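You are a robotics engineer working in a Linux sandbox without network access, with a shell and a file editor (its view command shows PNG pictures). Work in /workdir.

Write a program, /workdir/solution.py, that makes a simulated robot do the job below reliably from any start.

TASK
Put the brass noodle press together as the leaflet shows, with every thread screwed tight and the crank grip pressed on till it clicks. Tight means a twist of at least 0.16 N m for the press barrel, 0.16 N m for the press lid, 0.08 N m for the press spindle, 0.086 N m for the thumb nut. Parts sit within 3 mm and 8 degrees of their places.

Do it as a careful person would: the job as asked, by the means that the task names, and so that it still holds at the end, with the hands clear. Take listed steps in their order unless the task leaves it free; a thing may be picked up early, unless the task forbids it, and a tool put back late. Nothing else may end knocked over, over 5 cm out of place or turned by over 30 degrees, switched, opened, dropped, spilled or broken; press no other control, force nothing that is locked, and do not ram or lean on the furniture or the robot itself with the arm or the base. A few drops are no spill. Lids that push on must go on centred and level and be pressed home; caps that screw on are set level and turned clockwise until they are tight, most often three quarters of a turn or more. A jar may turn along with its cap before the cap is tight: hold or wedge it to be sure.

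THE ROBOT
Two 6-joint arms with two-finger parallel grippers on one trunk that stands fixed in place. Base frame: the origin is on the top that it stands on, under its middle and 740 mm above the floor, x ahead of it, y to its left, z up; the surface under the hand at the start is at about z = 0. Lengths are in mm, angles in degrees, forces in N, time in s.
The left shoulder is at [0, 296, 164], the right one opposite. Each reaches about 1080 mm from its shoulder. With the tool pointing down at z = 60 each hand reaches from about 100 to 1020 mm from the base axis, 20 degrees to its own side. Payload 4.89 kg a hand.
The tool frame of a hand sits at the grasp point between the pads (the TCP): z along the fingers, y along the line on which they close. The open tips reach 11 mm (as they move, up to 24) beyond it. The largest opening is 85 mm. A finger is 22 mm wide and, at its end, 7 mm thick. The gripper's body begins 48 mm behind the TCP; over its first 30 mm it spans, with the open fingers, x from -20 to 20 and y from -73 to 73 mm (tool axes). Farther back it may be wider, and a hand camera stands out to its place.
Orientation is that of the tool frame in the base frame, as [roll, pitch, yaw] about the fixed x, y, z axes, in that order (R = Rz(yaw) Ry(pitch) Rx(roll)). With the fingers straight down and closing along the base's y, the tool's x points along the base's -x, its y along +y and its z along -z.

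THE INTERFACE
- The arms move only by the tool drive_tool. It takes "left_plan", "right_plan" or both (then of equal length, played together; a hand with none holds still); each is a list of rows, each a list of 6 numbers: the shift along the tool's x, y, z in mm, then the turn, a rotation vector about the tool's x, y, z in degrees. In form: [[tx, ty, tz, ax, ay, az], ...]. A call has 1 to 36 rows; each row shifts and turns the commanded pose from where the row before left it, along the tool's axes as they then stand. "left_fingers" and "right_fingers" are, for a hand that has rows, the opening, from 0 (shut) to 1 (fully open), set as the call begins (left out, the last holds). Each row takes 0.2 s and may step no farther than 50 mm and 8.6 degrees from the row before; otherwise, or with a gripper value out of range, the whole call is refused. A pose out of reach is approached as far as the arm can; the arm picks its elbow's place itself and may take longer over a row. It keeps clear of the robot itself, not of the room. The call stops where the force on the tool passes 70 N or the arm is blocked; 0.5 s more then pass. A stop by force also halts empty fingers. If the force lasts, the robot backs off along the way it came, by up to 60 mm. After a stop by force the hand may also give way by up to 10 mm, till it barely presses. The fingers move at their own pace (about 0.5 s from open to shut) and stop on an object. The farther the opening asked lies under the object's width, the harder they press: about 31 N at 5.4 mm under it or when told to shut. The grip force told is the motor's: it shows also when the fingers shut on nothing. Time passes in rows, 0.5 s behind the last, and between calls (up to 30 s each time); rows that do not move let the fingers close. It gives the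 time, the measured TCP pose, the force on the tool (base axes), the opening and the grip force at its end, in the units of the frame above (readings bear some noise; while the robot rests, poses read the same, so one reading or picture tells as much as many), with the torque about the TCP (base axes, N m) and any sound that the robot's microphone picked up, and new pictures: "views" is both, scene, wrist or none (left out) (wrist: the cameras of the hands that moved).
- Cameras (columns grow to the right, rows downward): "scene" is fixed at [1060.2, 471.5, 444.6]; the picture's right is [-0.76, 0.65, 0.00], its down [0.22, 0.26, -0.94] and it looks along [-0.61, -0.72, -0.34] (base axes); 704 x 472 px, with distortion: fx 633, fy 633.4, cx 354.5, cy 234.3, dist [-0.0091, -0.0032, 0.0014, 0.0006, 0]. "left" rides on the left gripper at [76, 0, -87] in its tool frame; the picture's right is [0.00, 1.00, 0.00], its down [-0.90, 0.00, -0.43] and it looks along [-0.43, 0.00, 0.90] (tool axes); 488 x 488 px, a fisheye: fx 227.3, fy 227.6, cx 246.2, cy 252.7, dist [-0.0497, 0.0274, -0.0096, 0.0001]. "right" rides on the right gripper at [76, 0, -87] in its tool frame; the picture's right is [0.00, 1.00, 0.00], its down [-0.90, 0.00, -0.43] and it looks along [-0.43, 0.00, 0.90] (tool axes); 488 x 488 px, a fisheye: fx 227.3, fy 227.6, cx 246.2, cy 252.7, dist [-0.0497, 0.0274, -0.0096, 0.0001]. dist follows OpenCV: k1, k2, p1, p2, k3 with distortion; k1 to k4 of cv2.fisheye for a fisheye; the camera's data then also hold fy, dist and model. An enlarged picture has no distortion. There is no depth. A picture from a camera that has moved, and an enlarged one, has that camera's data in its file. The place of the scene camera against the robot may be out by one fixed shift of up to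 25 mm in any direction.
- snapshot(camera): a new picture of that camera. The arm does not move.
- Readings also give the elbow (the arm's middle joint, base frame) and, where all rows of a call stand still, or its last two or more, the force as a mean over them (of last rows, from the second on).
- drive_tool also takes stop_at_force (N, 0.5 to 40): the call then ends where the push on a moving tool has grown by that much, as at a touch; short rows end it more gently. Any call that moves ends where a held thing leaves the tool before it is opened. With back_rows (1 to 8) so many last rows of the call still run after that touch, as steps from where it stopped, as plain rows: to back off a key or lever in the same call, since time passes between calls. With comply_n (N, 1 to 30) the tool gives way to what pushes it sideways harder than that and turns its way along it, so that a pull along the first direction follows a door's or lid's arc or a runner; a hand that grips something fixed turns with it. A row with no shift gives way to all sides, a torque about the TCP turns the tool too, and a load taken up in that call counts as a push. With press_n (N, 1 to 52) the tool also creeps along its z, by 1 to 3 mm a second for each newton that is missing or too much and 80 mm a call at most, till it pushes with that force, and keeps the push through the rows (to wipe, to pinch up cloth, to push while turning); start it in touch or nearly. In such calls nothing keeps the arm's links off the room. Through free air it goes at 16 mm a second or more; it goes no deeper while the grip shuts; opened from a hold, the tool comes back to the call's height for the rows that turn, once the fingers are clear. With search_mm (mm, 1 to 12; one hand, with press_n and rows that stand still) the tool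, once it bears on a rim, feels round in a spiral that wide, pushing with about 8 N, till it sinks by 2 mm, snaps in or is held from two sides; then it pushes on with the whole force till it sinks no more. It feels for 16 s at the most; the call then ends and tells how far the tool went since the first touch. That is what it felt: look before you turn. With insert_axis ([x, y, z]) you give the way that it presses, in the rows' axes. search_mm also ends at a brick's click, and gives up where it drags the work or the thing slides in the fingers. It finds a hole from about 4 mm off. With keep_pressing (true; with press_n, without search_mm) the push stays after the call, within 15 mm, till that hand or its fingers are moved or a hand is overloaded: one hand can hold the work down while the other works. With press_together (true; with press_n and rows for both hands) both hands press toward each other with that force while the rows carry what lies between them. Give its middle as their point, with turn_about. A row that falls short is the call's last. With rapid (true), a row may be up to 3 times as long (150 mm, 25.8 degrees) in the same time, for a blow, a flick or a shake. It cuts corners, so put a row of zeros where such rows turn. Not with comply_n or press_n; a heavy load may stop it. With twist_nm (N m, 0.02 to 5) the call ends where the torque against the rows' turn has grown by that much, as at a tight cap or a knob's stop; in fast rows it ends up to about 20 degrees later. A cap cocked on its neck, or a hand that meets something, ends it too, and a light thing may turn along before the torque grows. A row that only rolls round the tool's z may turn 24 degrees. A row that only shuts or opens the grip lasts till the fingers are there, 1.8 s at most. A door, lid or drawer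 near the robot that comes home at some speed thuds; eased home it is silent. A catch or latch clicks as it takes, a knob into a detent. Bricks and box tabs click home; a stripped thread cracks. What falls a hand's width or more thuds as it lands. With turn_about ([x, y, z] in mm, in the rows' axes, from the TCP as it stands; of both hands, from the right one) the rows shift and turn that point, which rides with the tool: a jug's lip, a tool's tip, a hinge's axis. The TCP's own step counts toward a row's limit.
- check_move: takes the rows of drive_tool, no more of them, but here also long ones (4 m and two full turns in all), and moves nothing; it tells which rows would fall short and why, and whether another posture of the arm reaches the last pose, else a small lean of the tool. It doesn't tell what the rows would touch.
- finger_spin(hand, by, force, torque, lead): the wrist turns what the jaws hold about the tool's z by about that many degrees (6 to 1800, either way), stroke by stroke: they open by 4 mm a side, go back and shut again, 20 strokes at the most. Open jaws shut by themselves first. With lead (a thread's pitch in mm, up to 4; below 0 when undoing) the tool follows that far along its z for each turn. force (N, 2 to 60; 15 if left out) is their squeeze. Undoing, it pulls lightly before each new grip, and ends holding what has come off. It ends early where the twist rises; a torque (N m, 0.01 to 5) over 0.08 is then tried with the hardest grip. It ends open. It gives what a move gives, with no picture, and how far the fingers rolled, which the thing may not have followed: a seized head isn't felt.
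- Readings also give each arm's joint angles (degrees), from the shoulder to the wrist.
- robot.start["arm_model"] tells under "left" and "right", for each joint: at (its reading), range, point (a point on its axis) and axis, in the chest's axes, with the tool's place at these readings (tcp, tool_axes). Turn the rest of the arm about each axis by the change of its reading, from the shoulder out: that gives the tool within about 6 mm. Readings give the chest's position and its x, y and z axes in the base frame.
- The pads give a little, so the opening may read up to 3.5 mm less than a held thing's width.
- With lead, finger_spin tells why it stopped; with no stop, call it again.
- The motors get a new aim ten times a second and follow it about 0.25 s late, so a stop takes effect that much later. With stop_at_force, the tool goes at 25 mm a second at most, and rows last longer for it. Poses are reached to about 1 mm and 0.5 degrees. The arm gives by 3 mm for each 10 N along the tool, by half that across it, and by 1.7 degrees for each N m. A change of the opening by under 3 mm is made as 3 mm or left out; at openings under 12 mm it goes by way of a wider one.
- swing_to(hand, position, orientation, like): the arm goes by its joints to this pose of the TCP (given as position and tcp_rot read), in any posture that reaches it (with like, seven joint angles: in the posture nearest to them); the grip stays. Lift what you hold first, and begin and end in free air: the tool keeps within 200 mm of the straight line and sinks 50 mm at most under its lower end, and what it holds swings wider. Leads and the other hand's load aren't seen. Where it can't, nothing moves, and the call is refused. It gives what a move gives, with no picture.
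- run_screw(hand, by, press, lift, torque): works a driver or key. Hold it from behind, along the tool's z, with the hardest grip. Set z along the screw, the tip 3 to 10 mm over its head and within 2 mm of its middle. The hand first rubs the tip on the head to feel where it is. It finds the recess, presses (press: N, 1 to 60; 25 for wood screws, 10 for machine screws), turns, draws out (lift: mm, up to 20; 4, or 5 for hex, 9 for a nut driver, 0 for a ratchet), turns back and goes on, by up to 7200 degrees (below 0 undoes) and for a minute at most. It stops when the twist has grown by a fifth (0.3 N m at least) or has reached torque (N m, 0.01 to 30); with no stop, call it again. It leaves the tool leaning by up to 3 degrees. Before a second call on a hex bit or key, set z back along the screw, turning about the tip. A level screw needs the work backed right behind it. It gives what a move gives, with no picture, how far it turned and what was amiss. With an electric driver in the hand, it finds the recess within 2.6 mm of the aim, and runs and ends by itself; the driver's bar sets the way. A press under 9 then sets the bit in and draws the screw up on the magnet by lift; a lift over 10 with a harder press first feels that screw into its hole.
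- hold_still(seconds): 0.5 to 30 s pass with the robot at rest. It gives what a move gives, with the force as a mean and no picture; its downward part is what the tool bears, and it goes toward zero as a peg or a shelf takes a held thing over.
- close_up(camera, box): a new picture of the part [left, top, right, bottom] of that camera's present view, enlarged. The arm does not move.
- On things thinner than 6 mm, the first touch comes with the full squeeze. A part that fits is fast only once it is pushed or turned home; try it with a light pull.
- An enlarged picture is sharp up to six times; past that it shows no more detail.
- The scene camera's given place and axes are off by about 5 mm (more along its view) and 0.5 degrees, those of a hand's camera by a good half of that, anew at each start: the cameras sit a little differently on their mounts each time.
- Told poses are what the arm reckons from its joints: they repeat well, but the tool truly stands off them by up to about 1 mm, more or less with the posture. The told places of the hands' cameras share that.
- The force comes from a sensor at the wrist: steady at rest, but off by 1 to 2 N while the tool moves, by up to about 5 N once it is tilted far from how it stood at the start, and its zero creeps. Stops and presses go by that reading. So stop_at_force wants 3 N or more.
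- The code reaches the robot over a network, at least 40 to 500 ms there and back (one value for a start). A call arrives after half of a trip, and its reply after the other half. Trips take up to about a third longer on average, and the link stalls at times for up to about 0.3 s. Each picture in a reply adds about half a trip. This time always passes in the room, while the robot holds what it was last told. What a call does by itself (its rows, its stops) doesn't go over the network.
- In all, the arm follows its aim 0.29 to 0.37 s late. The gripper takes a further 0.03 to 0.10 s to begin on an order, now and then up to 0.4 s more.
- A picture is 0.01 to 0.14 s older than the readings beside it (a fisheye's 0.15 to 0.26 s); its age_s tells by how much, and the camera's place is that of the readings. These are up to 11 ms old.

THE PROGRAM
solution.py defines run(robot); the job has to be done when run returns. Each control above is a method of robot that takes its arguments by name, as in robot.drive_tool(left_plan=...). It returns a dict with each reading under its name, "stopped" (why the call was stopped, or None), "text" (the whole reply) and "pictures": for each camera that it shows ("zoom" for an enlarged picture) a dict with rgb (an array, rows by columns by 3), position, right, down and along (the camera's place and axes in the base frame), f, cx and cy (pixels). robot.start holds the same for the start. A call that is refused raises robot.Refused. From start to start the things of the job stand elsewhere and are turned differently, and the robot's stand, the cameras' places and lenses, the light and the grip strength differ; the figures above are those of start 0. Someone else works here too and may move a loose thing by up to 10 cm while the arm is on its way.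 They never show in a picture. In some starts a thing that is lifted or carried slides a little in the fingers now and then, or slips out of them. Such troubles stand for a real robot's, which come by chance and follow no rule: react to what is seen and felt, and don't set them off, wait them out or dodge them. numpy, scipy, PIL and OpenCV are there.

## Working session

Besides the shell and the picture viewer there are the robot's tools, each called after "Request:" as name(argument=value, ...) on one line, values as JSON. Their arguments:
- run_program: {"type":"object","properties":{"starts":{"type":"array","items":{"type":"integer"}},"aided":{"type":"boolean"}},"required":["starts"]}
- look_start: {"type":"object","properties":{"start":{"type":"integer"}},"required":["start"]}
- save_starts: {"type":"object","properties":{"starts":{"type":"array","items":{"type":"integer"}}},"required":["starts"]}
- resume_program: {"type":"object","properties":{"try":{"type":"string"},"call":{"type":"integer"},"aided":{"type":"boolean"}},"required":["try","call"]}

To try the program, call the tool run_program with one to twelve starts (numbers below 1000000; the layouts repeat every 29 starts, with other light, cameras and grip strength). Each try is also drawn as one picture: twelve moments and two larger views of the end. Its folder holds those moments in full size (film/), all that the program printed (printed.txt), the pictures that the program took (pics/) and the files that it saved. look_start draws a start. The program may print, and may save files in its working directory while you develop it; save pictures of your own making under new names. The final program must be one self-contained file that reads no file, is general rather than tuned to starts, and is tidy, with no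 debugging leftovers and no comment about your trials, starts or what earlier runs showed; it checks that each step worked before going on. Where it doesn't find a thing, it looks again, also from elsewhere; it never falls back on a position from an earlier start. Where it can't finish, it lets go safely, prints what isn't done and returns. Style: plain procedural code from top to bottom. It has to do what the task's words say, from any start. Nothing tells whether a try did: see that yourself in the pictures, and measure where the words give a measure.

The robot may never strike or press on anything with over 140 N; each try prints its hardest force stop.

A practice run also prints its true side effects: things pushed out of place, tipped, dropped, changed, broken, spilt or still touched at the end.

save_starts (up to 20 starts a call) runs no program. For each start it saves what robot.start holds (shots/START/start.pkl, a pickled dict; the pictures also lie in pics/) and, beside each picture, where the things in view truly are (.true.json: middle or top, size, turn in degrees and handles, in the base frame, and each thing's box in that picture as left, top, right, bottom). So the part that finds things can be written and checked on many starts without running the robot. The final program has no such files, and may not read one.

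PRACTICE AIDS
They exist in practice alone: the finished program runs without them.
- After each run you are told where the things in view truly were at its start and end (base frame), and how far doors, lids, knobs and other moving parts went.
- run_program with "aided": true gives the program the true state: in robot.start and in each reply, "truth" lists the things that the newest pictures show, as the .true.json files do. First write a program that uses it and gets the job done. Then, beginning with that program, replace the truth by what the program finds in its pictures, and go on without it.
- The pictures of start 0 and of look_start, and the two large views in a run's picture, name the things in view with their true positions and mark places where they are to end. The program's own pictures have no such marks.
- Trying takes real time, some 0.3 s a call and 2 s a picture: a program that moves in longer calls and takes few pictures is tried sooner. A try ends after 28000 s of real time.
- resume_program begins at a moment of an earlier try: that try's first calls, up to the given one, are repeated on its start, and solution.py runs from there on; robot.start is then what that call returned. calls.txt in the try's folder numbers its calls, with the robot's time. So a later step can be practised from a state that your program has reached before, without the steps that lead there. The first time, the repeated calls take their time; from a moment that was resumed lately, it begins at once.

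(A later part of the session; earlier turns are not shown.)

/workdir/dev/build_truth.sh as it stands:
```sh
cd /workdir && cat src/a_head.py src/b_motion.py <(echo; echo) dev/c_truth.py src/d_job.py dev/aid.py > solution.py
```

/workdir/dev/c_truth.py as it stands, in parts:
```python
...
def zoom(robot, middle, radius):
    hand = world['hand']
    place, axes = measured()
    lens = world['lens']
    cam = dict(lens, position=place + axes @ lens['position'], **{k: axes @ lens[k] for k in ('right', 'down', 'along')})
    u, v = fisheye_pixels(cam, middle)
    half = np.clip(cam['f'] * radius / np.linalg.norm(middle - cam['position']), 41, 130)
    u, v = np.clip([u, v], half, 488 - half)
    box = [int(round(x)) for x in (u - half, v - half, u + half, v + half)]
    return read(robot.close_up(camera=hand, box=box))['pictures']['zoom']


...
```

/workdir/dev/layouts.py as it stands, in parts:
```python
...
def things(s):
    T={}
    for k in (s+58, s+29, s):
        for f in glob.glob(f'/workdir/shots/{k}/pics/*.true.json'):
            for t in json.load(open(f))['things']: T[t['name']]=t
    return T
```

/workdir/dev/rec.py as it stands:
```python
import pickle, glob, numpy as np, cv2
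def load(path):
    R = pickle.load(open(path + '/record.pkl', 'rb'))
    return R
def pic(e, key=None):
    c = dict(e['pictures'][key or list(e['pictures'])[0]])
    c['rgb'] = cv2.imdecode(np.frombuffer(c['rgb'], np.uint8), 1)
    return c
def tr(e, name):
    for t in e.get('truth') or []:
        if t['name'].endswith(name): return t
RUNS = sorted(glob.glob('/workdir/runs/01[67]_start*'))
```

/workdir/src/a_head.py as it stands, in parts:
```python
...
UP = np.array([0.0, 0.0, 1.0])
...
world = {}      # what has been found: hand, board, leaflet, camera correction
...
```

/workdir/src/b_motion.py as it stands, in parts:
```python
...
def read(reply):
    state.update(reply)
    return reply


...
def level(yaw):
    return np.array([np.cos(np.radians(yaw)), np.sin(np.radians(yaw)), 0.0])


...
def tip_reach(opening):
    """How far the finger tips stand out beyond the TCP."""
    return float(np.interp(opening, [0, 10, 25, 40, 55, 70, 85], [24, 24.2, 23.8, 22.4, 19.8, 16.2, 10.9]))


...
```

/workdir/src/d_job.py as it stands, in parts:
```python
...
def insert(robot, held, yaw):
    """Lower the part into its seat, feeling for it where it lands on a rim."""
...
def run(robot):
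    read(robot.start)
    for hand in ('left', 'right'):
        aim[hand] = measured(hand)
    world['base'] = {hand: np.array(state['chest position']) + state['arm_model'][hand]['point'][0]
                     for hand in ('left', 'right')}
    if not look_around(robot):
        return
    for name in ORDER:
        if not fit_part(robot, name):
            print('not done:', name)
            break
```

View /workdir/tmp/a.png

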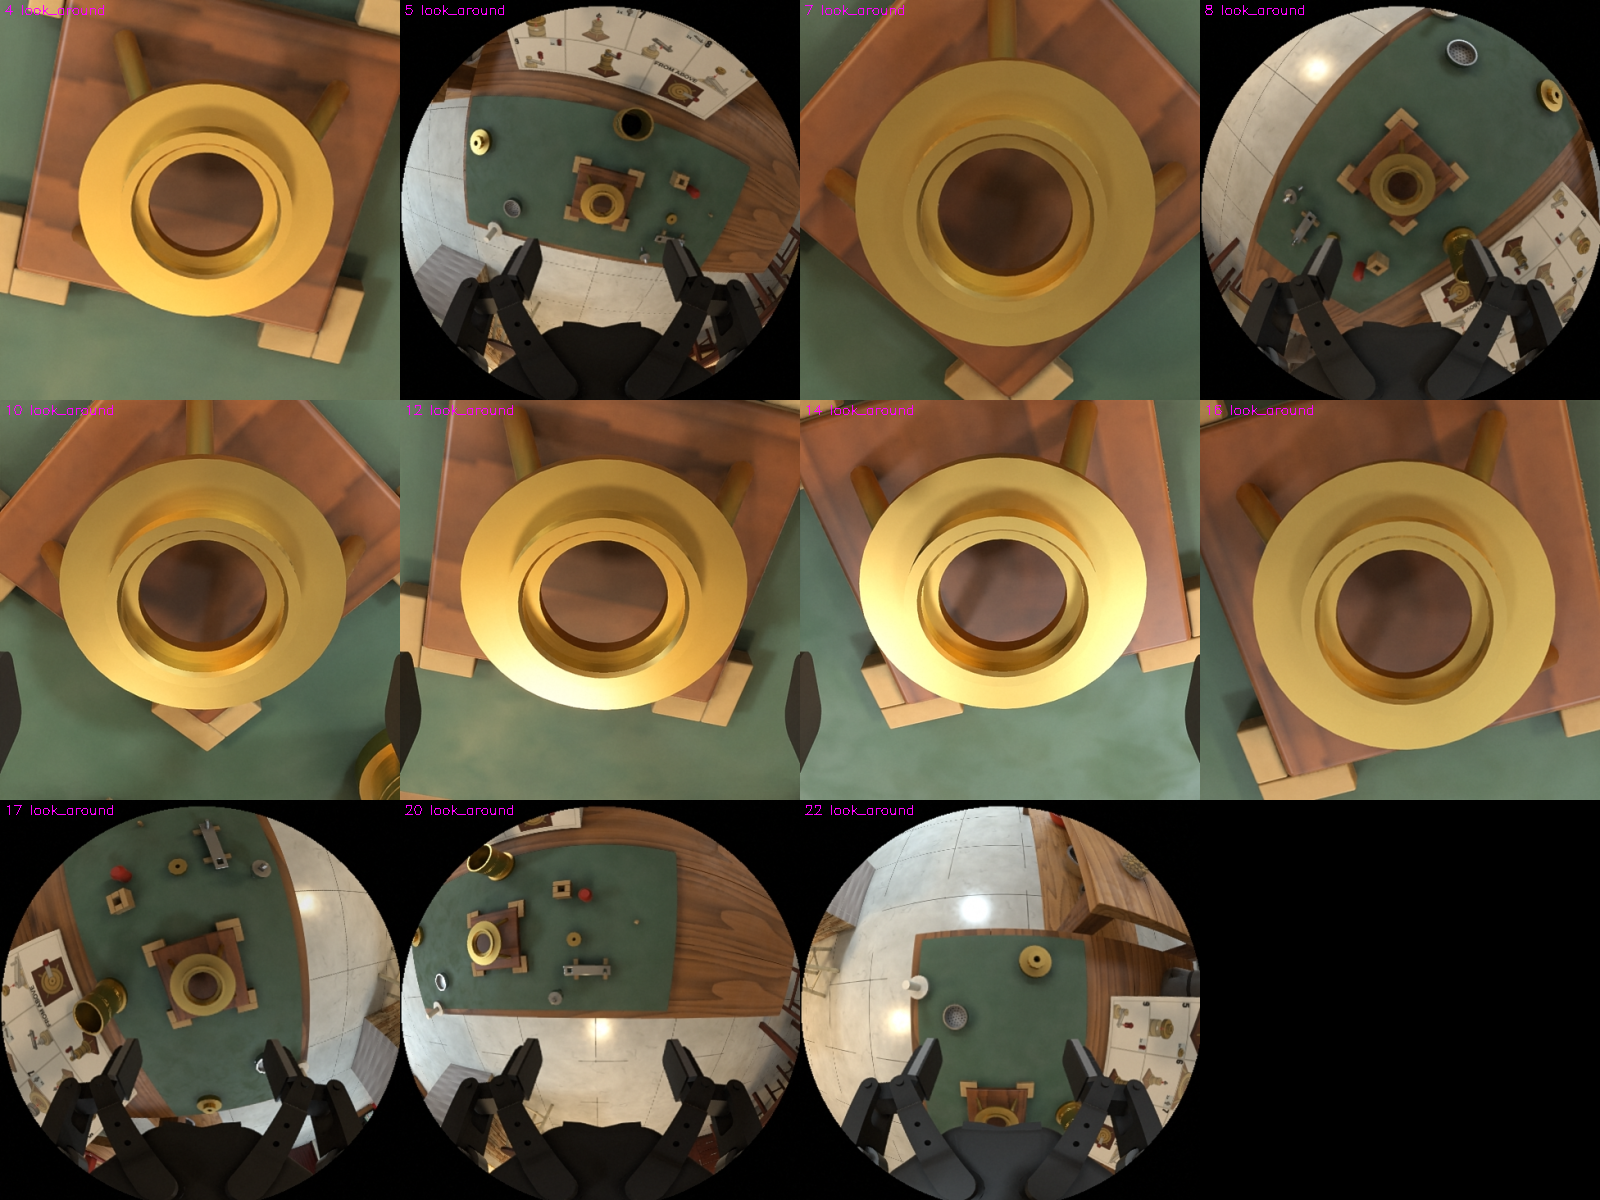

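View /workdir/tmp/b.png

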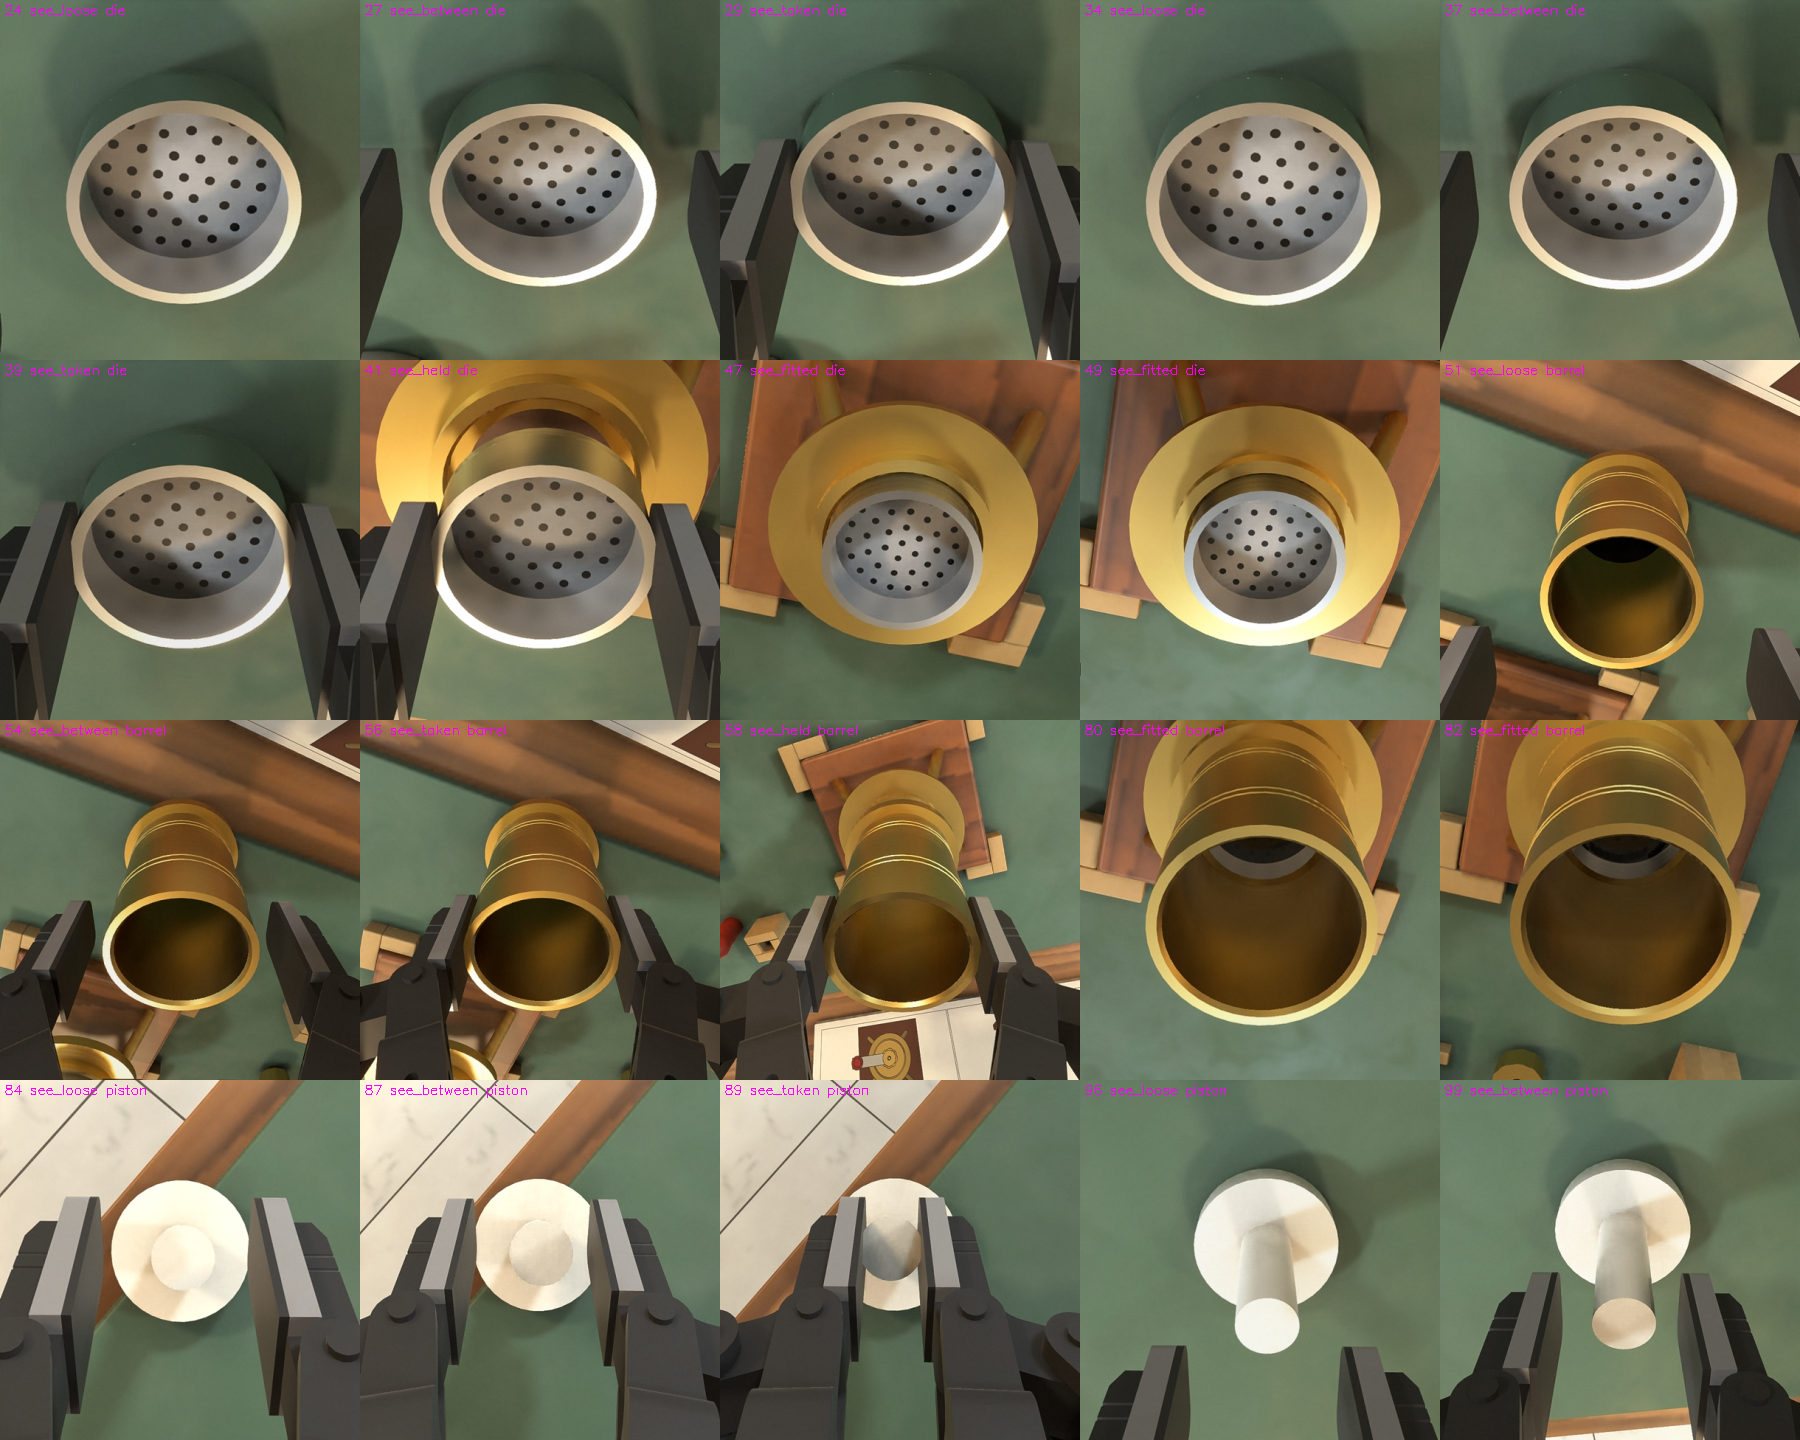

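View /workdir/tmp/c.png

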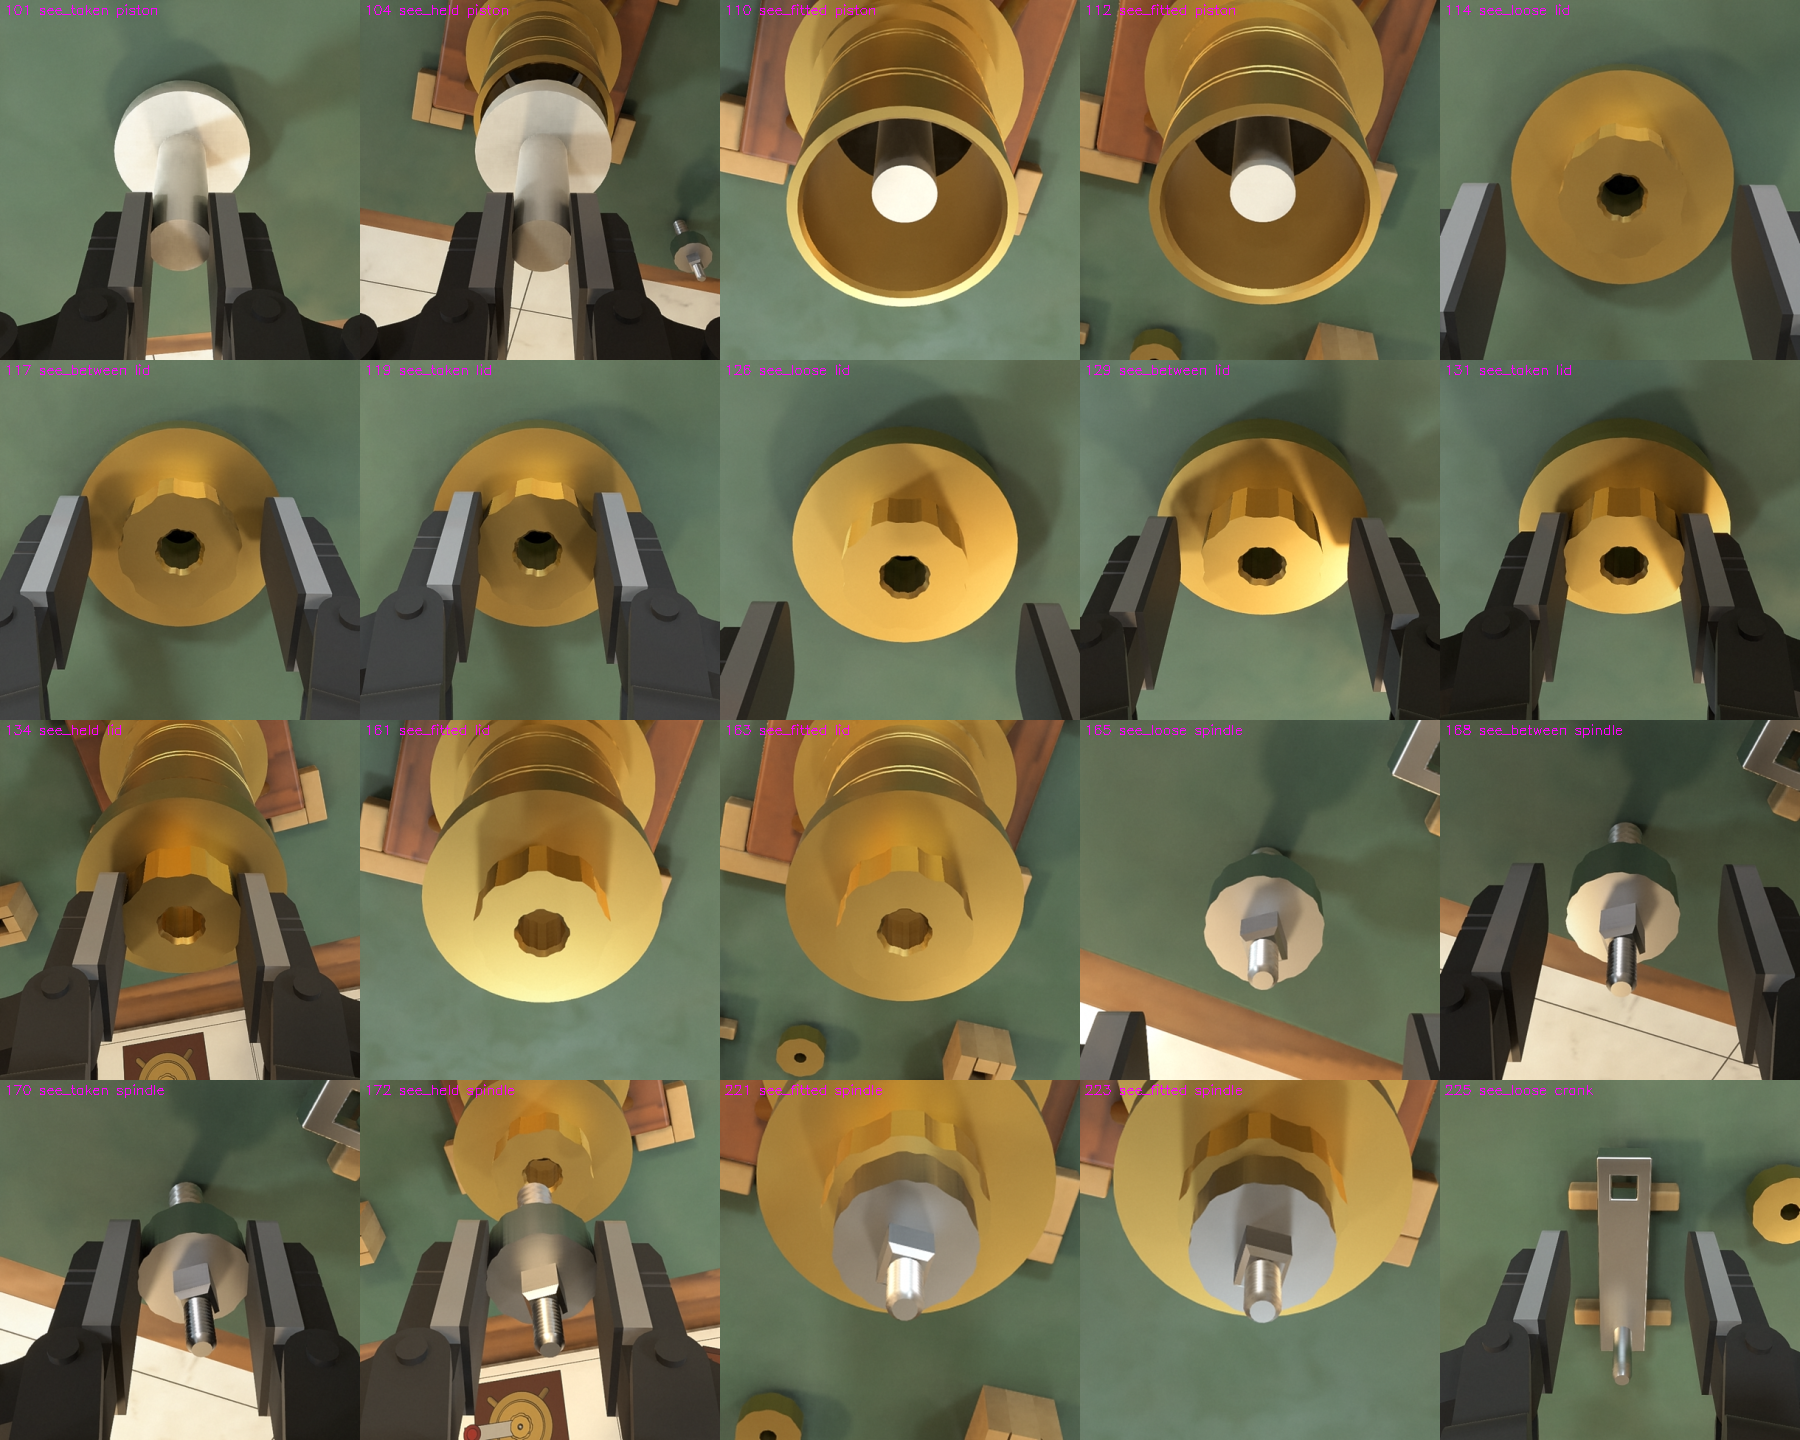

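View /workdir/tmp/d.png

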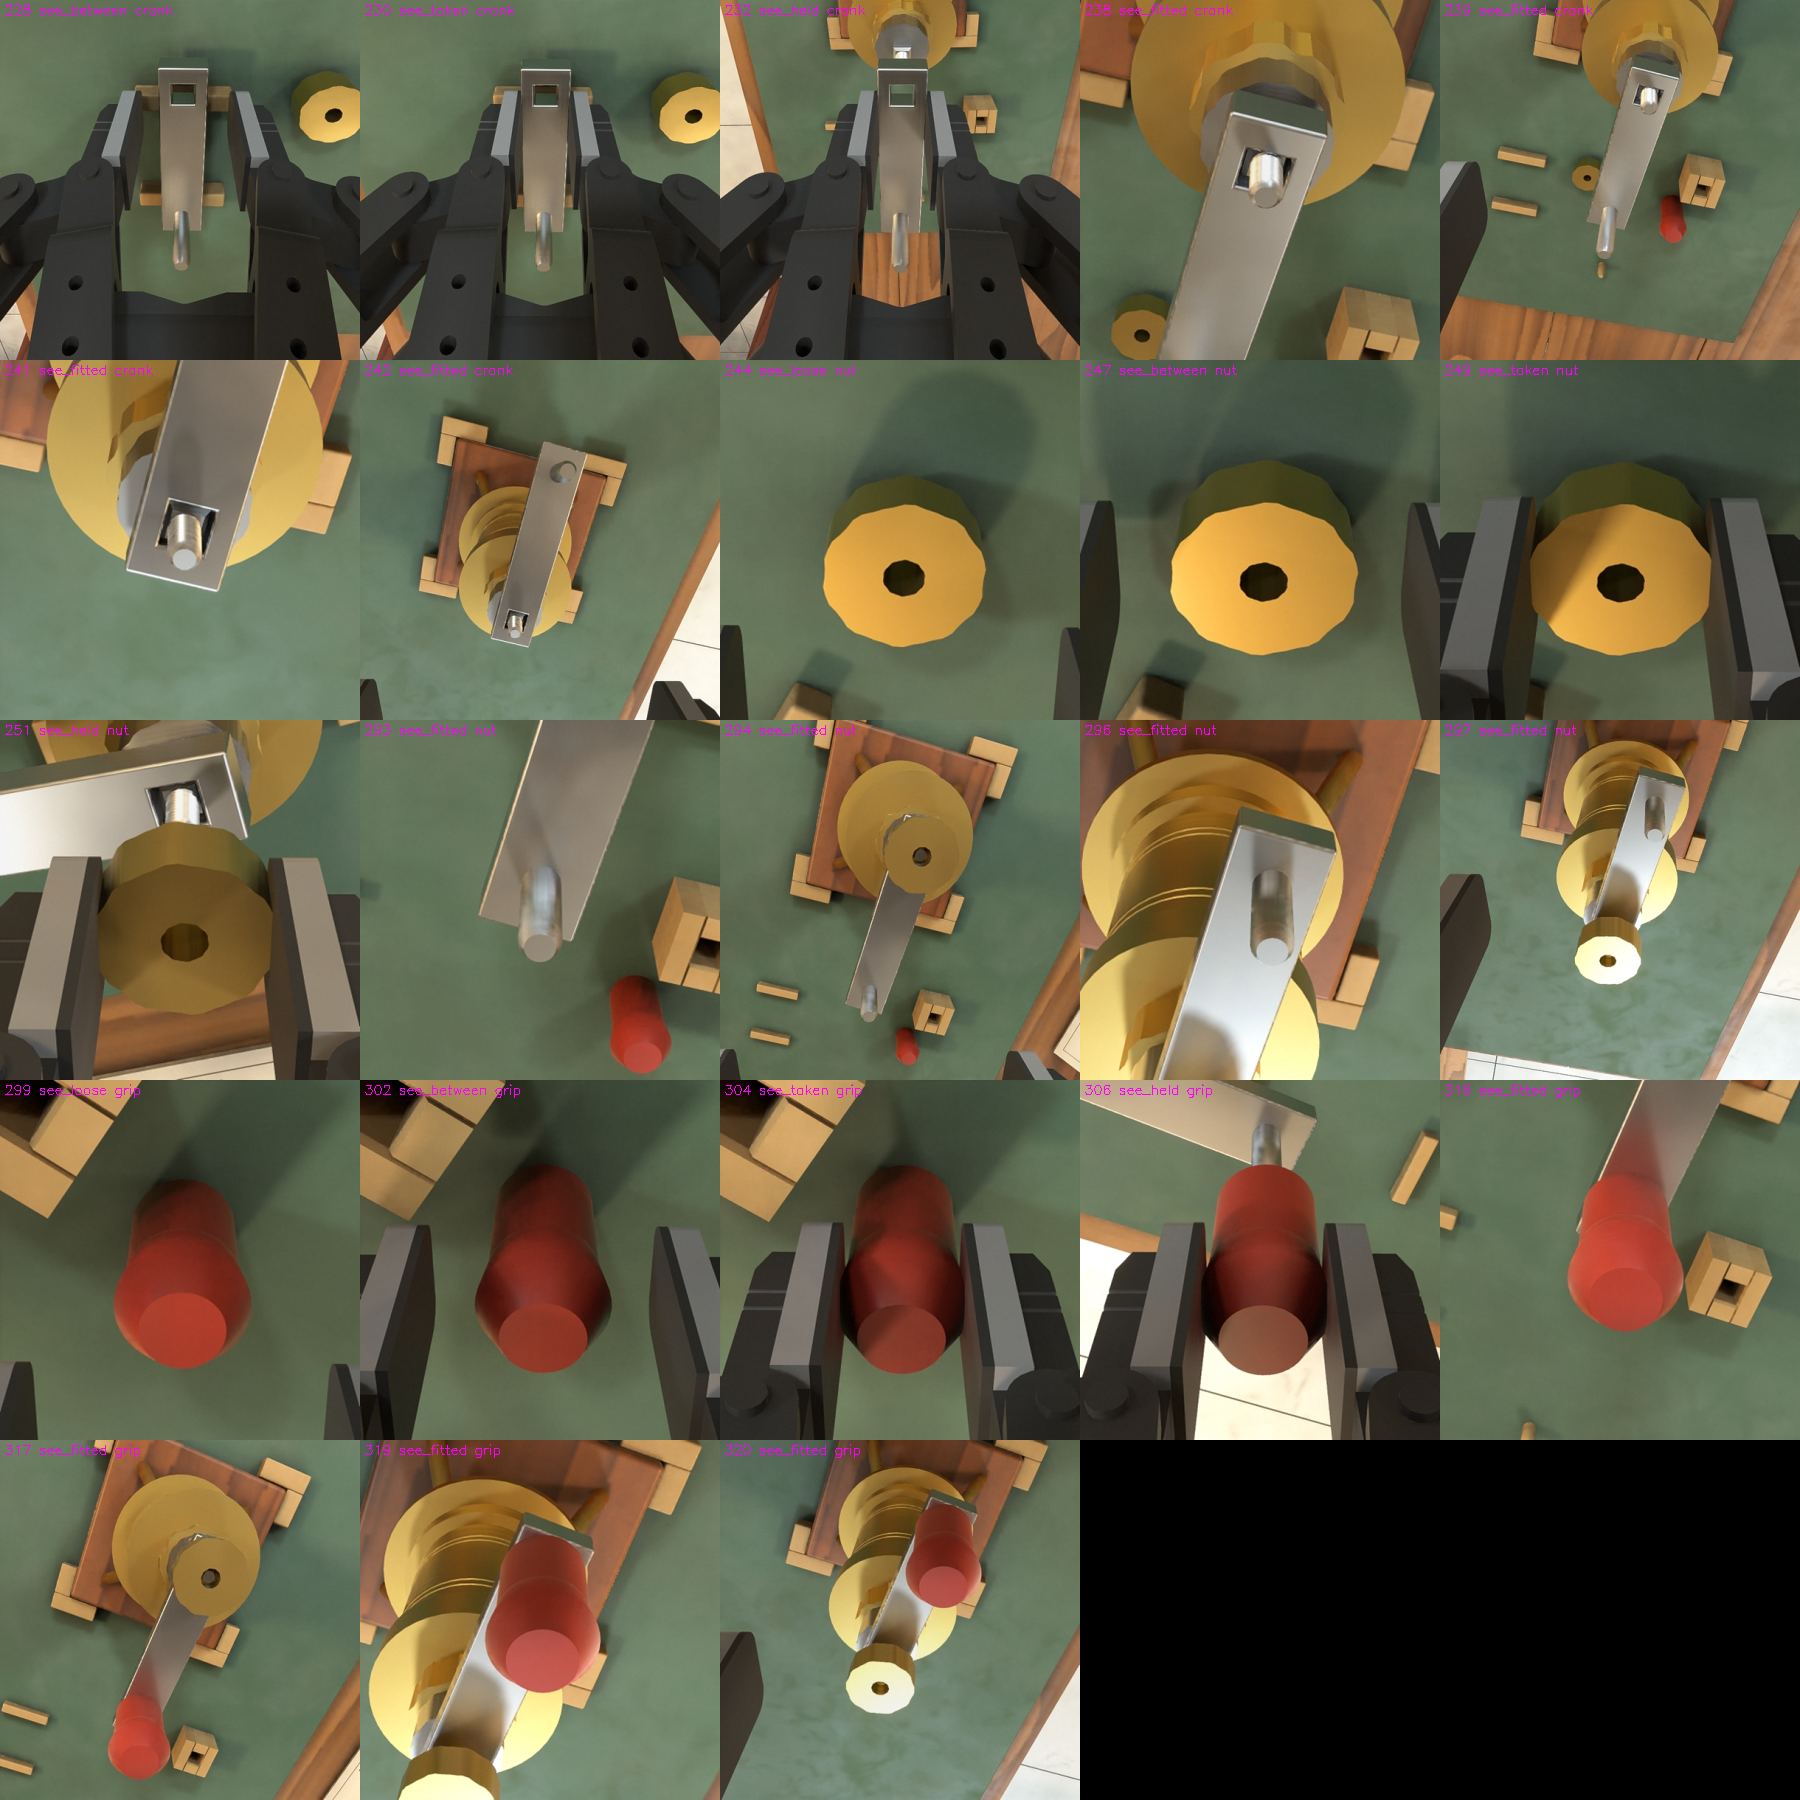

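```bash
cd /workdir; python3 - <<'E'
import sys; sys.path.insert(0,'dev')
from rec import *
r=load('runs/017_start5')
for i in (0,4,5,10,24):
    for k,c in r[i]['pictures'].items():
        print(i,k,{a:(np.round(b,5).tolist() if a!='rgb' and not isinstance(b,str) else None) for a,b in c.items()})
print(r[3]['right_position'],r[3]['right_tcp_rot'])
print(r[4].keys(), r[4]['text'])
print(r[5].keys(), r[5]['text'])
E
```

```text
0 scene {'position': [1338.5, 543.9, 642.1], 'right': [-0.7387, 0.674, 0.0], 'down': [0.2845, 0.3118, -0.9065], 'along': [-0.611, -0.6696, -0.4221], 'f': 633.0, 'cx': 354.5, 'cy': 234.3, 'fy': 633.4, 'dist': [-0.0091, -0.0032, 0.0014, 0.0006, 0.0], 'model': None, 'age_s': 0.052, 'rgb': None}
0 right {'position': [358.4, -356.0, 400.5], 'right': [0.0005, 1.0, 0.0002], 'down': [0.9019, -0.0005, 0.4319], 'along': [0.4319, -0.0, -0.9019], 'f': 227.3, 'cx': 246.2, 'cy': 252.7, 'fy': 227.6, 'dist': [-0.0497, 0.0274, -0.0096, 0.0001], 'model': None, 'age_s': 0.164, 'rgb': None}
0 left {'position': [482.2, 42.4, 344.9], 'right': [-0.0006, 1.0, 0.0003], 'down': [0.9025, 0.0004, 0.4307], 'along': [0.4307, 0.0005, -0.9025], 'f': 227.3, 'cx': 246.2, 'cy': 252.7, 'fy': 227.6, 'dist': [-0.0497, 0.0274, -0.0096, 0.0001], 'model': None, 'age_s': 0.158, 'rgb': None}
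4 zoom {'position': [423.3, -194.7, 385.9], 'right': [-0.2336, 0.9724, 0.0027], 'down': [0.8788, 0.2099, 0.4287], 'along': [0.4162, 0.1025, -0.9034], 'f': 1315.0, 'cx': 245.0, 'cy': 266.1, 'age_s': 0.194, 'rgb': None}
5 right {'position': [423.3, -194.7, 385.8], 'right': [-0.2334, 0.9724, 0.003], 'down': [0.8787, 0.2096, 0.4289], 'along': [0.4163, 0.1028, -0.9033], 'f': 227.3, 'cx': 246.2, 'cy': 252.7, 'fy': 227.6, 'dist': [-0.0497, 0.0274, -0.0096, 0.0001], 'model': None, 'age_s': 0.17, 'rgb': None}
10 zoom {'position': [618.9, -215.7, 197.1], 'right': [-0.724, -0.6898, 0.0027], 'down': [-0.6212, 0.6539, 0.4319], 'along': [-0.2997, 0.311, -0.9019], 'f': 642.0, 'cx': 244.6, 'cy': 191.7, 'age_s': 0.185, 'rgb': None}
24 zoom {'position': [566.0, -351.3, 159.1], 'right': [0.13, 0.9916, 0.0022], 'down': [0.8941, -0.1182, 0.4322], 'along': [0.4287, -0.0541, -0.9018], 'f': 1046.2, 'cx': 247.3, 'cy': 185.3, 'age_s': 0.181, 'rgb': None}
[496.7, -176.5, 300.2] [179.9, -0.2, -166.5]
dict_keys(['stopped', 'text', '5.79 times; it has an f, cx and cy of its own', 'truth', 'method', 'kw', 'tag', 'pictures']) 5.79 times; it has an f, cx and cy of its own
dict_keys(['stopped', 'text', 'taken', 'truth', 'method', 'kw', 'tag', 'pictures']) taken
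```

```bash
cd /workdir; cat > src/c1_fit.py <<'E'
# ---------------------------------------------------------------- fitting a shape to the edges in a picture

def view_of(picture, fingers=None):
    """A picture with its camera put right, and the hand that may stand in front of things."""
    axes = np.column_stack([picture['right'], picture['down'], picture['along']])
    shift, turn = world['mount']
    return dict(picture, position=picture['position'] + axes @ shift, fingers=fingers, edges={},
                axes=axes @ Rotation.from_rotvec(turn).as_matrix())


def pixels(view, points):
    d = (points - view['position']) @ view['axes']
    if view.get('model') == 'fisheye':
        off = np.hypot(d[..., 0], d[..., 1]) + 1e-9
        angle = np.arctan2(off, d[..., 2])
        scale = angle * np.polyval([*view['dist'][::-1], 1], angle ** 2) / off
    else:
        scale = 1 / np.maximum(d[..., 2], 1.0)
    return d[..., :2] * scale[..., None] * [view['f'], view.get('fy', view['f'])] + [view['cx'], view['cy']]


def sample(image, where):
    """The picture's values at these pixels; zero outside."""
    grid = where.reshape(-1, where.shape[-2], 2).astype(np.float32)
    rows = [cv2.remap(image, grid[i:i + 30000], None, cv2.INTER_LINEAR) for i in range(0, len(grid), 30000)]
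    return np.concatenate(rows).reshape(where.shape[:-1] + image.shape[2:])


def edge_field(image, blur):
    """Per pixel: the doubled angle of the colour gradient as a vector no longer than 1, and the gradient's size."""
    smooth = cv2.GaussianBlur(np.sqrt(image.astype(np.float32) + 10), (0, 0), blur)
    gx, gy = (cv2.Sobel(smooth, cv2.CV_32F, dx, 1 - dx) * blur / 8 for dx in (1, 0))
    c, s = (gx * gx - gy * gy).sum(axis=2), 2 * (gx * gy).sum(axis=2)
    power = np.hypot(c, s)
    return np.dstack([c / (power + FAINT ** 2), s / (power + FAINT ** 2), np.sqrt(power)])


def edges_of(view, blur):
    blur = max(1.0, round(blur * 2) / 2)
    if blur not in view['edges']:
        view['edges'][blur] = edge_field(view['rgb'], blur)
    return view['edges'][blur]


def solid_of(name):
    """The part's turned body as a table over radius and height, four cells to the mm."""
    shape = SHAPES[name]
    if 'solid' not in shape:
        corners = np.array([(0, shape['profile'][0][1]), *shape['profile'], (0, shape['profile'][-1][1])])
        table = cv2.fillPoly(np.zeros((420, 200), np.uint8), [np.round(4 * corners).astype(np.int32)], 1)
        shape['solid'] = cv2.erode(table, np.ones((3, 3), np.uint8))
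    return shape['solid']


def outline(name, pose, view):
    """Points on the edges of a part that this view shows, and the edges' directions, in the part's own frame."""
    shape, (foot, axes) = SHAPES[name], pose
    axis = np.array(shape.get('axis', [0.0, 0.0, 0.0]))
    eye = (view['position'] - foot) @ axes
    points, ways, lines = [], [], [np.array(ends, float) for ends in shape.get('lines', [])]
    for radius, height in shape.get('rings', []):
        angles = np.linspace(0, 2 * np.pi, int(16 + 2.5 * radius), endpoint=False)
        c, s = np.cos(angles), np.sin(angles)
        points.append(axis + np.c_[radius * c, radius * s, 0 * c + height])
        ways.append(np.c_[-s, c, 0 * c])
    for (r0, z0), (r1, z1) in shape.get('flanks', []):
        x, y, z = eye - axis
        graze = (r0 + (z - z0) * (r1 - r0) / (z1 - z0)) / np.hypot(x, y)
        for side in (-1, 1) if abs(graze) < 1 else ():
            out = level(np.degrees(np.arctan2(y, x) + side * np.arccos(graze)))
            lines.append(axis + np.array([r0 * out + z0 * UP, r1 * out + z1 * UP]))
    for a, b in lines:
        length = np.linalg.norm(b - a)
        count = int(np.clip(length / 1.5, 3, 30))
        points.append(a + np.outer((np.arange(count) + 0.5) / count, b - a))
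        ways.append(np.tile((b - a) / length, (count, 1)))
    points, ways = np.vstack(points), np.vstack(ways)
    rays = (eye - points) / np.linalg.norm(eye - points, axis=1, keepdims=True)
    path = points[:, None] + rays[:, None] * np.arange(0.8, 110, 0.8)[:, None]
    hidden = np.zeros(path.shape[:2], bool)
    if 'profile' in shape:
        d = path - axis
        hidden |= sample(solid_of(name), 4 * np.stack([np.hypot(d[..., 0], d[..., 1]), d[..., 2]], -1)) > 0
    if view['fingers']:
        place, tool, opening = view['fingers']
        x, y, z = np.moveaxis((foot + path @ axes.T - place) @ tool, -1, 0)
        back = tip_reach(opening) + 0.5 - z
        hidden |= (back > 0) & (abs(y) > opening / 2 - 0.5) & (abs(y) < opening / 2 + 9 + 0.4 * back) & (
            abs(x) < np.where(back < 25, 12, 19))
        hidden |= (z < -46) & (abs(x) < 24)
    at = pixels(view, foot + points @ axes.T)
    shown = ~hidden.any(axis=1) & (at.min(axis=1) > 3) & (at.max(axis=1) < len(view['rgb']) - 4)
    return points[shown], ways[shown]


def traced(view, pose, points, ways):
    """Pixels of these outline points and the normals of the outline there."""
    foot, axes = pose
    at, ahead = (pixels(view, foot[..., None, :] + p @ axes.T) for p in (points, points + 0.1 * ways))
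    normals = (ahead - at)[..., ::-1] * [1, -1]
    return at, normals / (np.linalg.norm(normals, axis=-1, keepdims=True) + 1e-9)


def agreement(field, normals):
    """How well the edges run along the outline: 1 for a clear edge in line with it."""
    nx, ny = normals[..., 0], normals[..., 1]
    along = field[..., 0] * (nx * nx - ny * ny) + field[..., 1] * 2 * nx * ny
    return np.maximum(along, 0) ** 4 / (np.hypot(field[..., 0], field[..., 1]) ** 3 + 1e-6)


def scale_of(view, point):
    """Pixels to the mm."""
    return view['f'] / np.linalg.norm(point - view['position'])


def sweep(name, pose, views, shifts, grain):
    """The outline's agreement with the pictures for each of these shifts of a pose."""
    scores, count = 0.0, 1
    for view in views:
        points, ways = outline(name, pose, view)
        if len(points):
            at, normals = traced(view, (pose[0] + shifts, pose[1]), points, ways)
            field = edges_of(view, grain * scale_of(view, pose[0]))
            scores, count = scores + agreement(sample(field, at), normals).sum(axis=1), count + len(points)
    return scores / count + np.zeros(len(shifts))


def nudged(pose, change):
    """A pose shifted (mm) and turned (degrees) in its own axes."""
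    return pose[0] + pose[1] @ change[:3], pose[1] @ Rotation.from_rotvec(change[3:], degrees=True).as_matrix()


def edge_offsets(view, at, normals, window):
    """How far along each normal the nearest matching edge lies (pixels), and how clear it is."""
    steps = np.arange(-np.ceil(window) - 1, np.ceil(window) + 1.1, 0.5)
    field = sample(edges_of(view, 1.0), at[:, None] + steps[:, None] * normals[:, None])
    size, clear = field[..., 2], agreement(field, normals[:, None])
    peaks = (size[:, 1:-1] >= size[:, :-2]) & (size[:, 1:-1] > size[:, 2:])
    merit = peaks * (clear * size ** 0.5 * np.exp(-0.5 * (steps / window) ** 2))[:, 1:-1]
    rows, best = np.arange(len(at)), merit.argmax(axis=1) + 1
    a, b, c = size[rows, best - 1], size[rows, best], size[rows, best + 1]
    offsets = steps[best] + np.clip(0.25 * (c - a) / (2 * b - a - c + 1e-9), -0.5, 0.5)
    return offsets, clear[rows, best] * peaks[rows, best - 1]


def settle(name, pose, views, spread):
    """Draw the outline onto the edges, each freedom of the pose held to about its spread (mm, degrees).
    Gives the pose and the share of the outline that lies on edges."""
    spread, change, share = np.array(spread, float), np.zeros(6), 0.0
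    for reach in (1.2, 1.0, 0.8, 0.6, 0.45, 0.35, 0.3, 0.3):
        now = nudged(pose, change)
        normal, pull, hits = np.eye(6), -change / np.maximum(spread, 1e-9), []
        for view in views:
            points, ways = outline(name, now, view)
            if len(points) < 5:
                continue
            at, normals = traced(view, now, points, ways)
            window = max(1.2, reach * scale_of(view, now[0]))
            offsets, clear = edge_offsets(view, at, normals, window)
            moved = [traced(view, nudged(pose, change + 0.01 * d), points, ways)[0] for d in np.diag(spread)]
            slopes = (100 * (np.array(moved) - at) * normals).sum(axis=2)
            weights = clear / (1 + (2 * offsets / window) ** 2) ** 2 * (2.5 / window) ** 2
            normal += (slopes * weights) @ slopes.T
            pull += (slopes * weights) @ offsets
            hits += list(clear * (abs(offsets) < window))
        change += spread * np.linalg.solve(normal, pull)
        share = sum(hits) / max(len(hits), 40)
    return nudged(pose, change), share
E
cat > src/shapes_tmp.py <<'E'
FAINT = 0.04
SHAPES = {
 'stand': dict(profile=[(42,58),(42,62),(27,62),(27,68),(23.6,68),(23.6,62),(20,62),(20,58)], rings=[(42,62),(20,62)]),
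}
E
cat > dev/lib.py <<'E'
import sys, os, glob, pickle, numpy as np, cv2
sys.path.insert(0,'/workdir/dev')
from rec import *; from sheet import sheet
def build(*files):
    G={}
    for f in files: exec(compile(open('/workdir/src/'+f).read(), f, 'exec'), G)
    return G
_cache={}
def shots(run):
    """picture entries with the readings that went before"""
    if run not in _cache:
        out=[]; st={}
        for i,e in enumerate(load(run)):
            st={**st, **{k:v for k,v in e.items() if k.startswith(('right_','left_','chest','arm_model','t'))and k not in('truth','tag','text')}}
            if e.get('pictures'): out.append(dict(st, i=i, tag=e['tag'], method=e['method'], truth=e.get('truth'), pictures=e['pictures']))
        _cache[run]=out
    return _cache[run]
def vw(G,e,key=None):
    G['state'].update({k:v for k,v in e.items() if k!='pictures'}); G['world'].setdefault('hand','right')
    return G['view_of'](pic(e,key), (*G['measured'](), e['right_width']))
def draw(G,name,pose,view,col=(0,255,255),im=None):
    im=view['rgb'].copy() if im is None else im
    p,w=G['outline'](name,pose,view)
    if len(p):
        at,n=G['traced'](view,pose,p,w)
        for a in at: cv2.circle(im,(int(a[0]*16),int(a[1]*16)),14,col,-1,cv2.LINE_AA,4)
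    return im
E
cat > dev/t_cal.py <<'E'
from lib import *
from scipy import optimize
from scipy.spatial.transform import Rotation as Rot
G=build('a_head.py','shapes_tmp.py','b_motion.py','c1_fit.py'); globals().update({k:v for k,v in G.items() if k[0]!='_'})
allv=[]
for run in RUNS:
    world['mount']=(np.zeros(3),np.zeros(3))
    S=[e for e in shots(run) if e['tag']=='look_around' and e['method']=='close_up']
    t=tr(S[0],'stand'); f0=np.r_[t['centre'][:2],0.]
    res=[]
    for e in S:
        v=vw(G,e); g=np.mgrid[-8:8.1,-8:8.1,-3:3.1:3].reshape(3,-1).T
        s=sweep('stand',(f0,np.eye(3)),[v],g,0.6)
        pose,sh=settle('stand',(f0+g[s.argmax()],np.eye(3)),[v],[5,5,5,0,0,0])
        # ring radii by offsets
        p,w=outline('stand',pose,v); at,n=traced(v,pose,p,w); o,c=edge_offsets(v,at,n,3)
        big=np.hypot(p[:,0],p[:,1])>30; sc=scale_of(v,pose[0]+62*UP)
        res.append((pose[0]-f0,sh,np.median(o[big])/sc,np.median(o[~big])/sc,np.std(o[c>.5])))
    print(run[-11:]); 
    if run in RUNS[:2]:
        for r in res: print('  ',r[0].round(2),np.round(r[1:],2))
    else: print('  ',np.round([r[1] for r in res],2), np.round([r[0][2] for r in res],1))
E
cd dev; time python3 t_cal.py
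```

```text
/016_start3
   [-3.08 -0.14  4.86] [ 0.33 -0.38 -0.01  1.78]
   [ 1.74 -1.7   6.66] [ 0.39 -0.08 -0.06  1.63]
   [ 2.02 -3.63  2.79] [ 0.35 -0.07 -0.01  1.51]
   [-5.09  1.58  2.97] [ 0.31 -0.16 -0.04  1.74]
   [3.96 2.93 2.45] [ 0.19 -0.03 -0.21  1.9 ]
   [0.58 3.93 6.21] [ 0.33 -0.26 -0.06  1.68]
/016_start8
   [ 0.42 -0.48 -0.42] [ 0.66 -0.   -0.81  1.27]
   [ 2.7  -0.14 -1.04] [ 0.66 -0.   -0.69  0.58]
   [ 2.09 -0.06 -0.75] [ 0.64  0.   -0.72  1.09]
   [ 1.05 -1.33 -3.  ] [ 0.35 -0.31  0.07  1.83]
   [-0.23  1.04 -3.07] [ 0.37 -0.22 -0.01  1.69]
   [ 0.51  1.91 -0.94] [ 0.67 -0.   -0.68  0.64]
/017_start1
   [0.67 0.66 0.63 0.69 0.68 0.68] [-3.5 -3.4 -3.4 -3.5 -3.4 -3.5]
017_start10
   [0.65 0.66 0.66 0.66 0.66 0.68] [-2.9 -2.5 -2.1 -2.4 -2.1 -2.5]
017_start12
   [0.65 0.65 0.65 0.67 0.64 0.68] [-2.4 -2.6 -2.3 -2.6 -2.5 -2.7]
017_start13
   [0.67 0.67 0.65 0.64 0.34 0.68] [ 0.1 -0.1  0.1 -0.  -2.4 -0.1]
017_start18
   [0.66 0.67 0.66 0.67 0.67 0.69] [-3.2 -3.2 -3.2 -2.7 -3.  -3.4]
017_start19
   [0.67 0.67 0.65 0.67 0.66 0.67] [-4.  -3.5 -3.8 -3.6 -3.7 -3.6]
/017_start2
   [0.67 0.69 0.66 0.65 0.67 0.67] [1.6 1.1 1.  1.1 1.3 1. ]
/017_start4
   [0.66 0.66 0.22 0.37 0.34 0.67] [6.1 6.9 1.3 4.7 4.8 6.8]
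/017_start5
   [0.67 0.66 0.65 0.67 0.67 0.67] [1.1 0.7 0.4 1.  0.8 0.8]
/017_start7
   [0.66 0.68 0.66 0.65 0.68 0.68] [-0.5  0.7  0.7  0.3  0.4  0.5]
real	0m13.656s
user	0m9.653s
sys	0m1.351s
```

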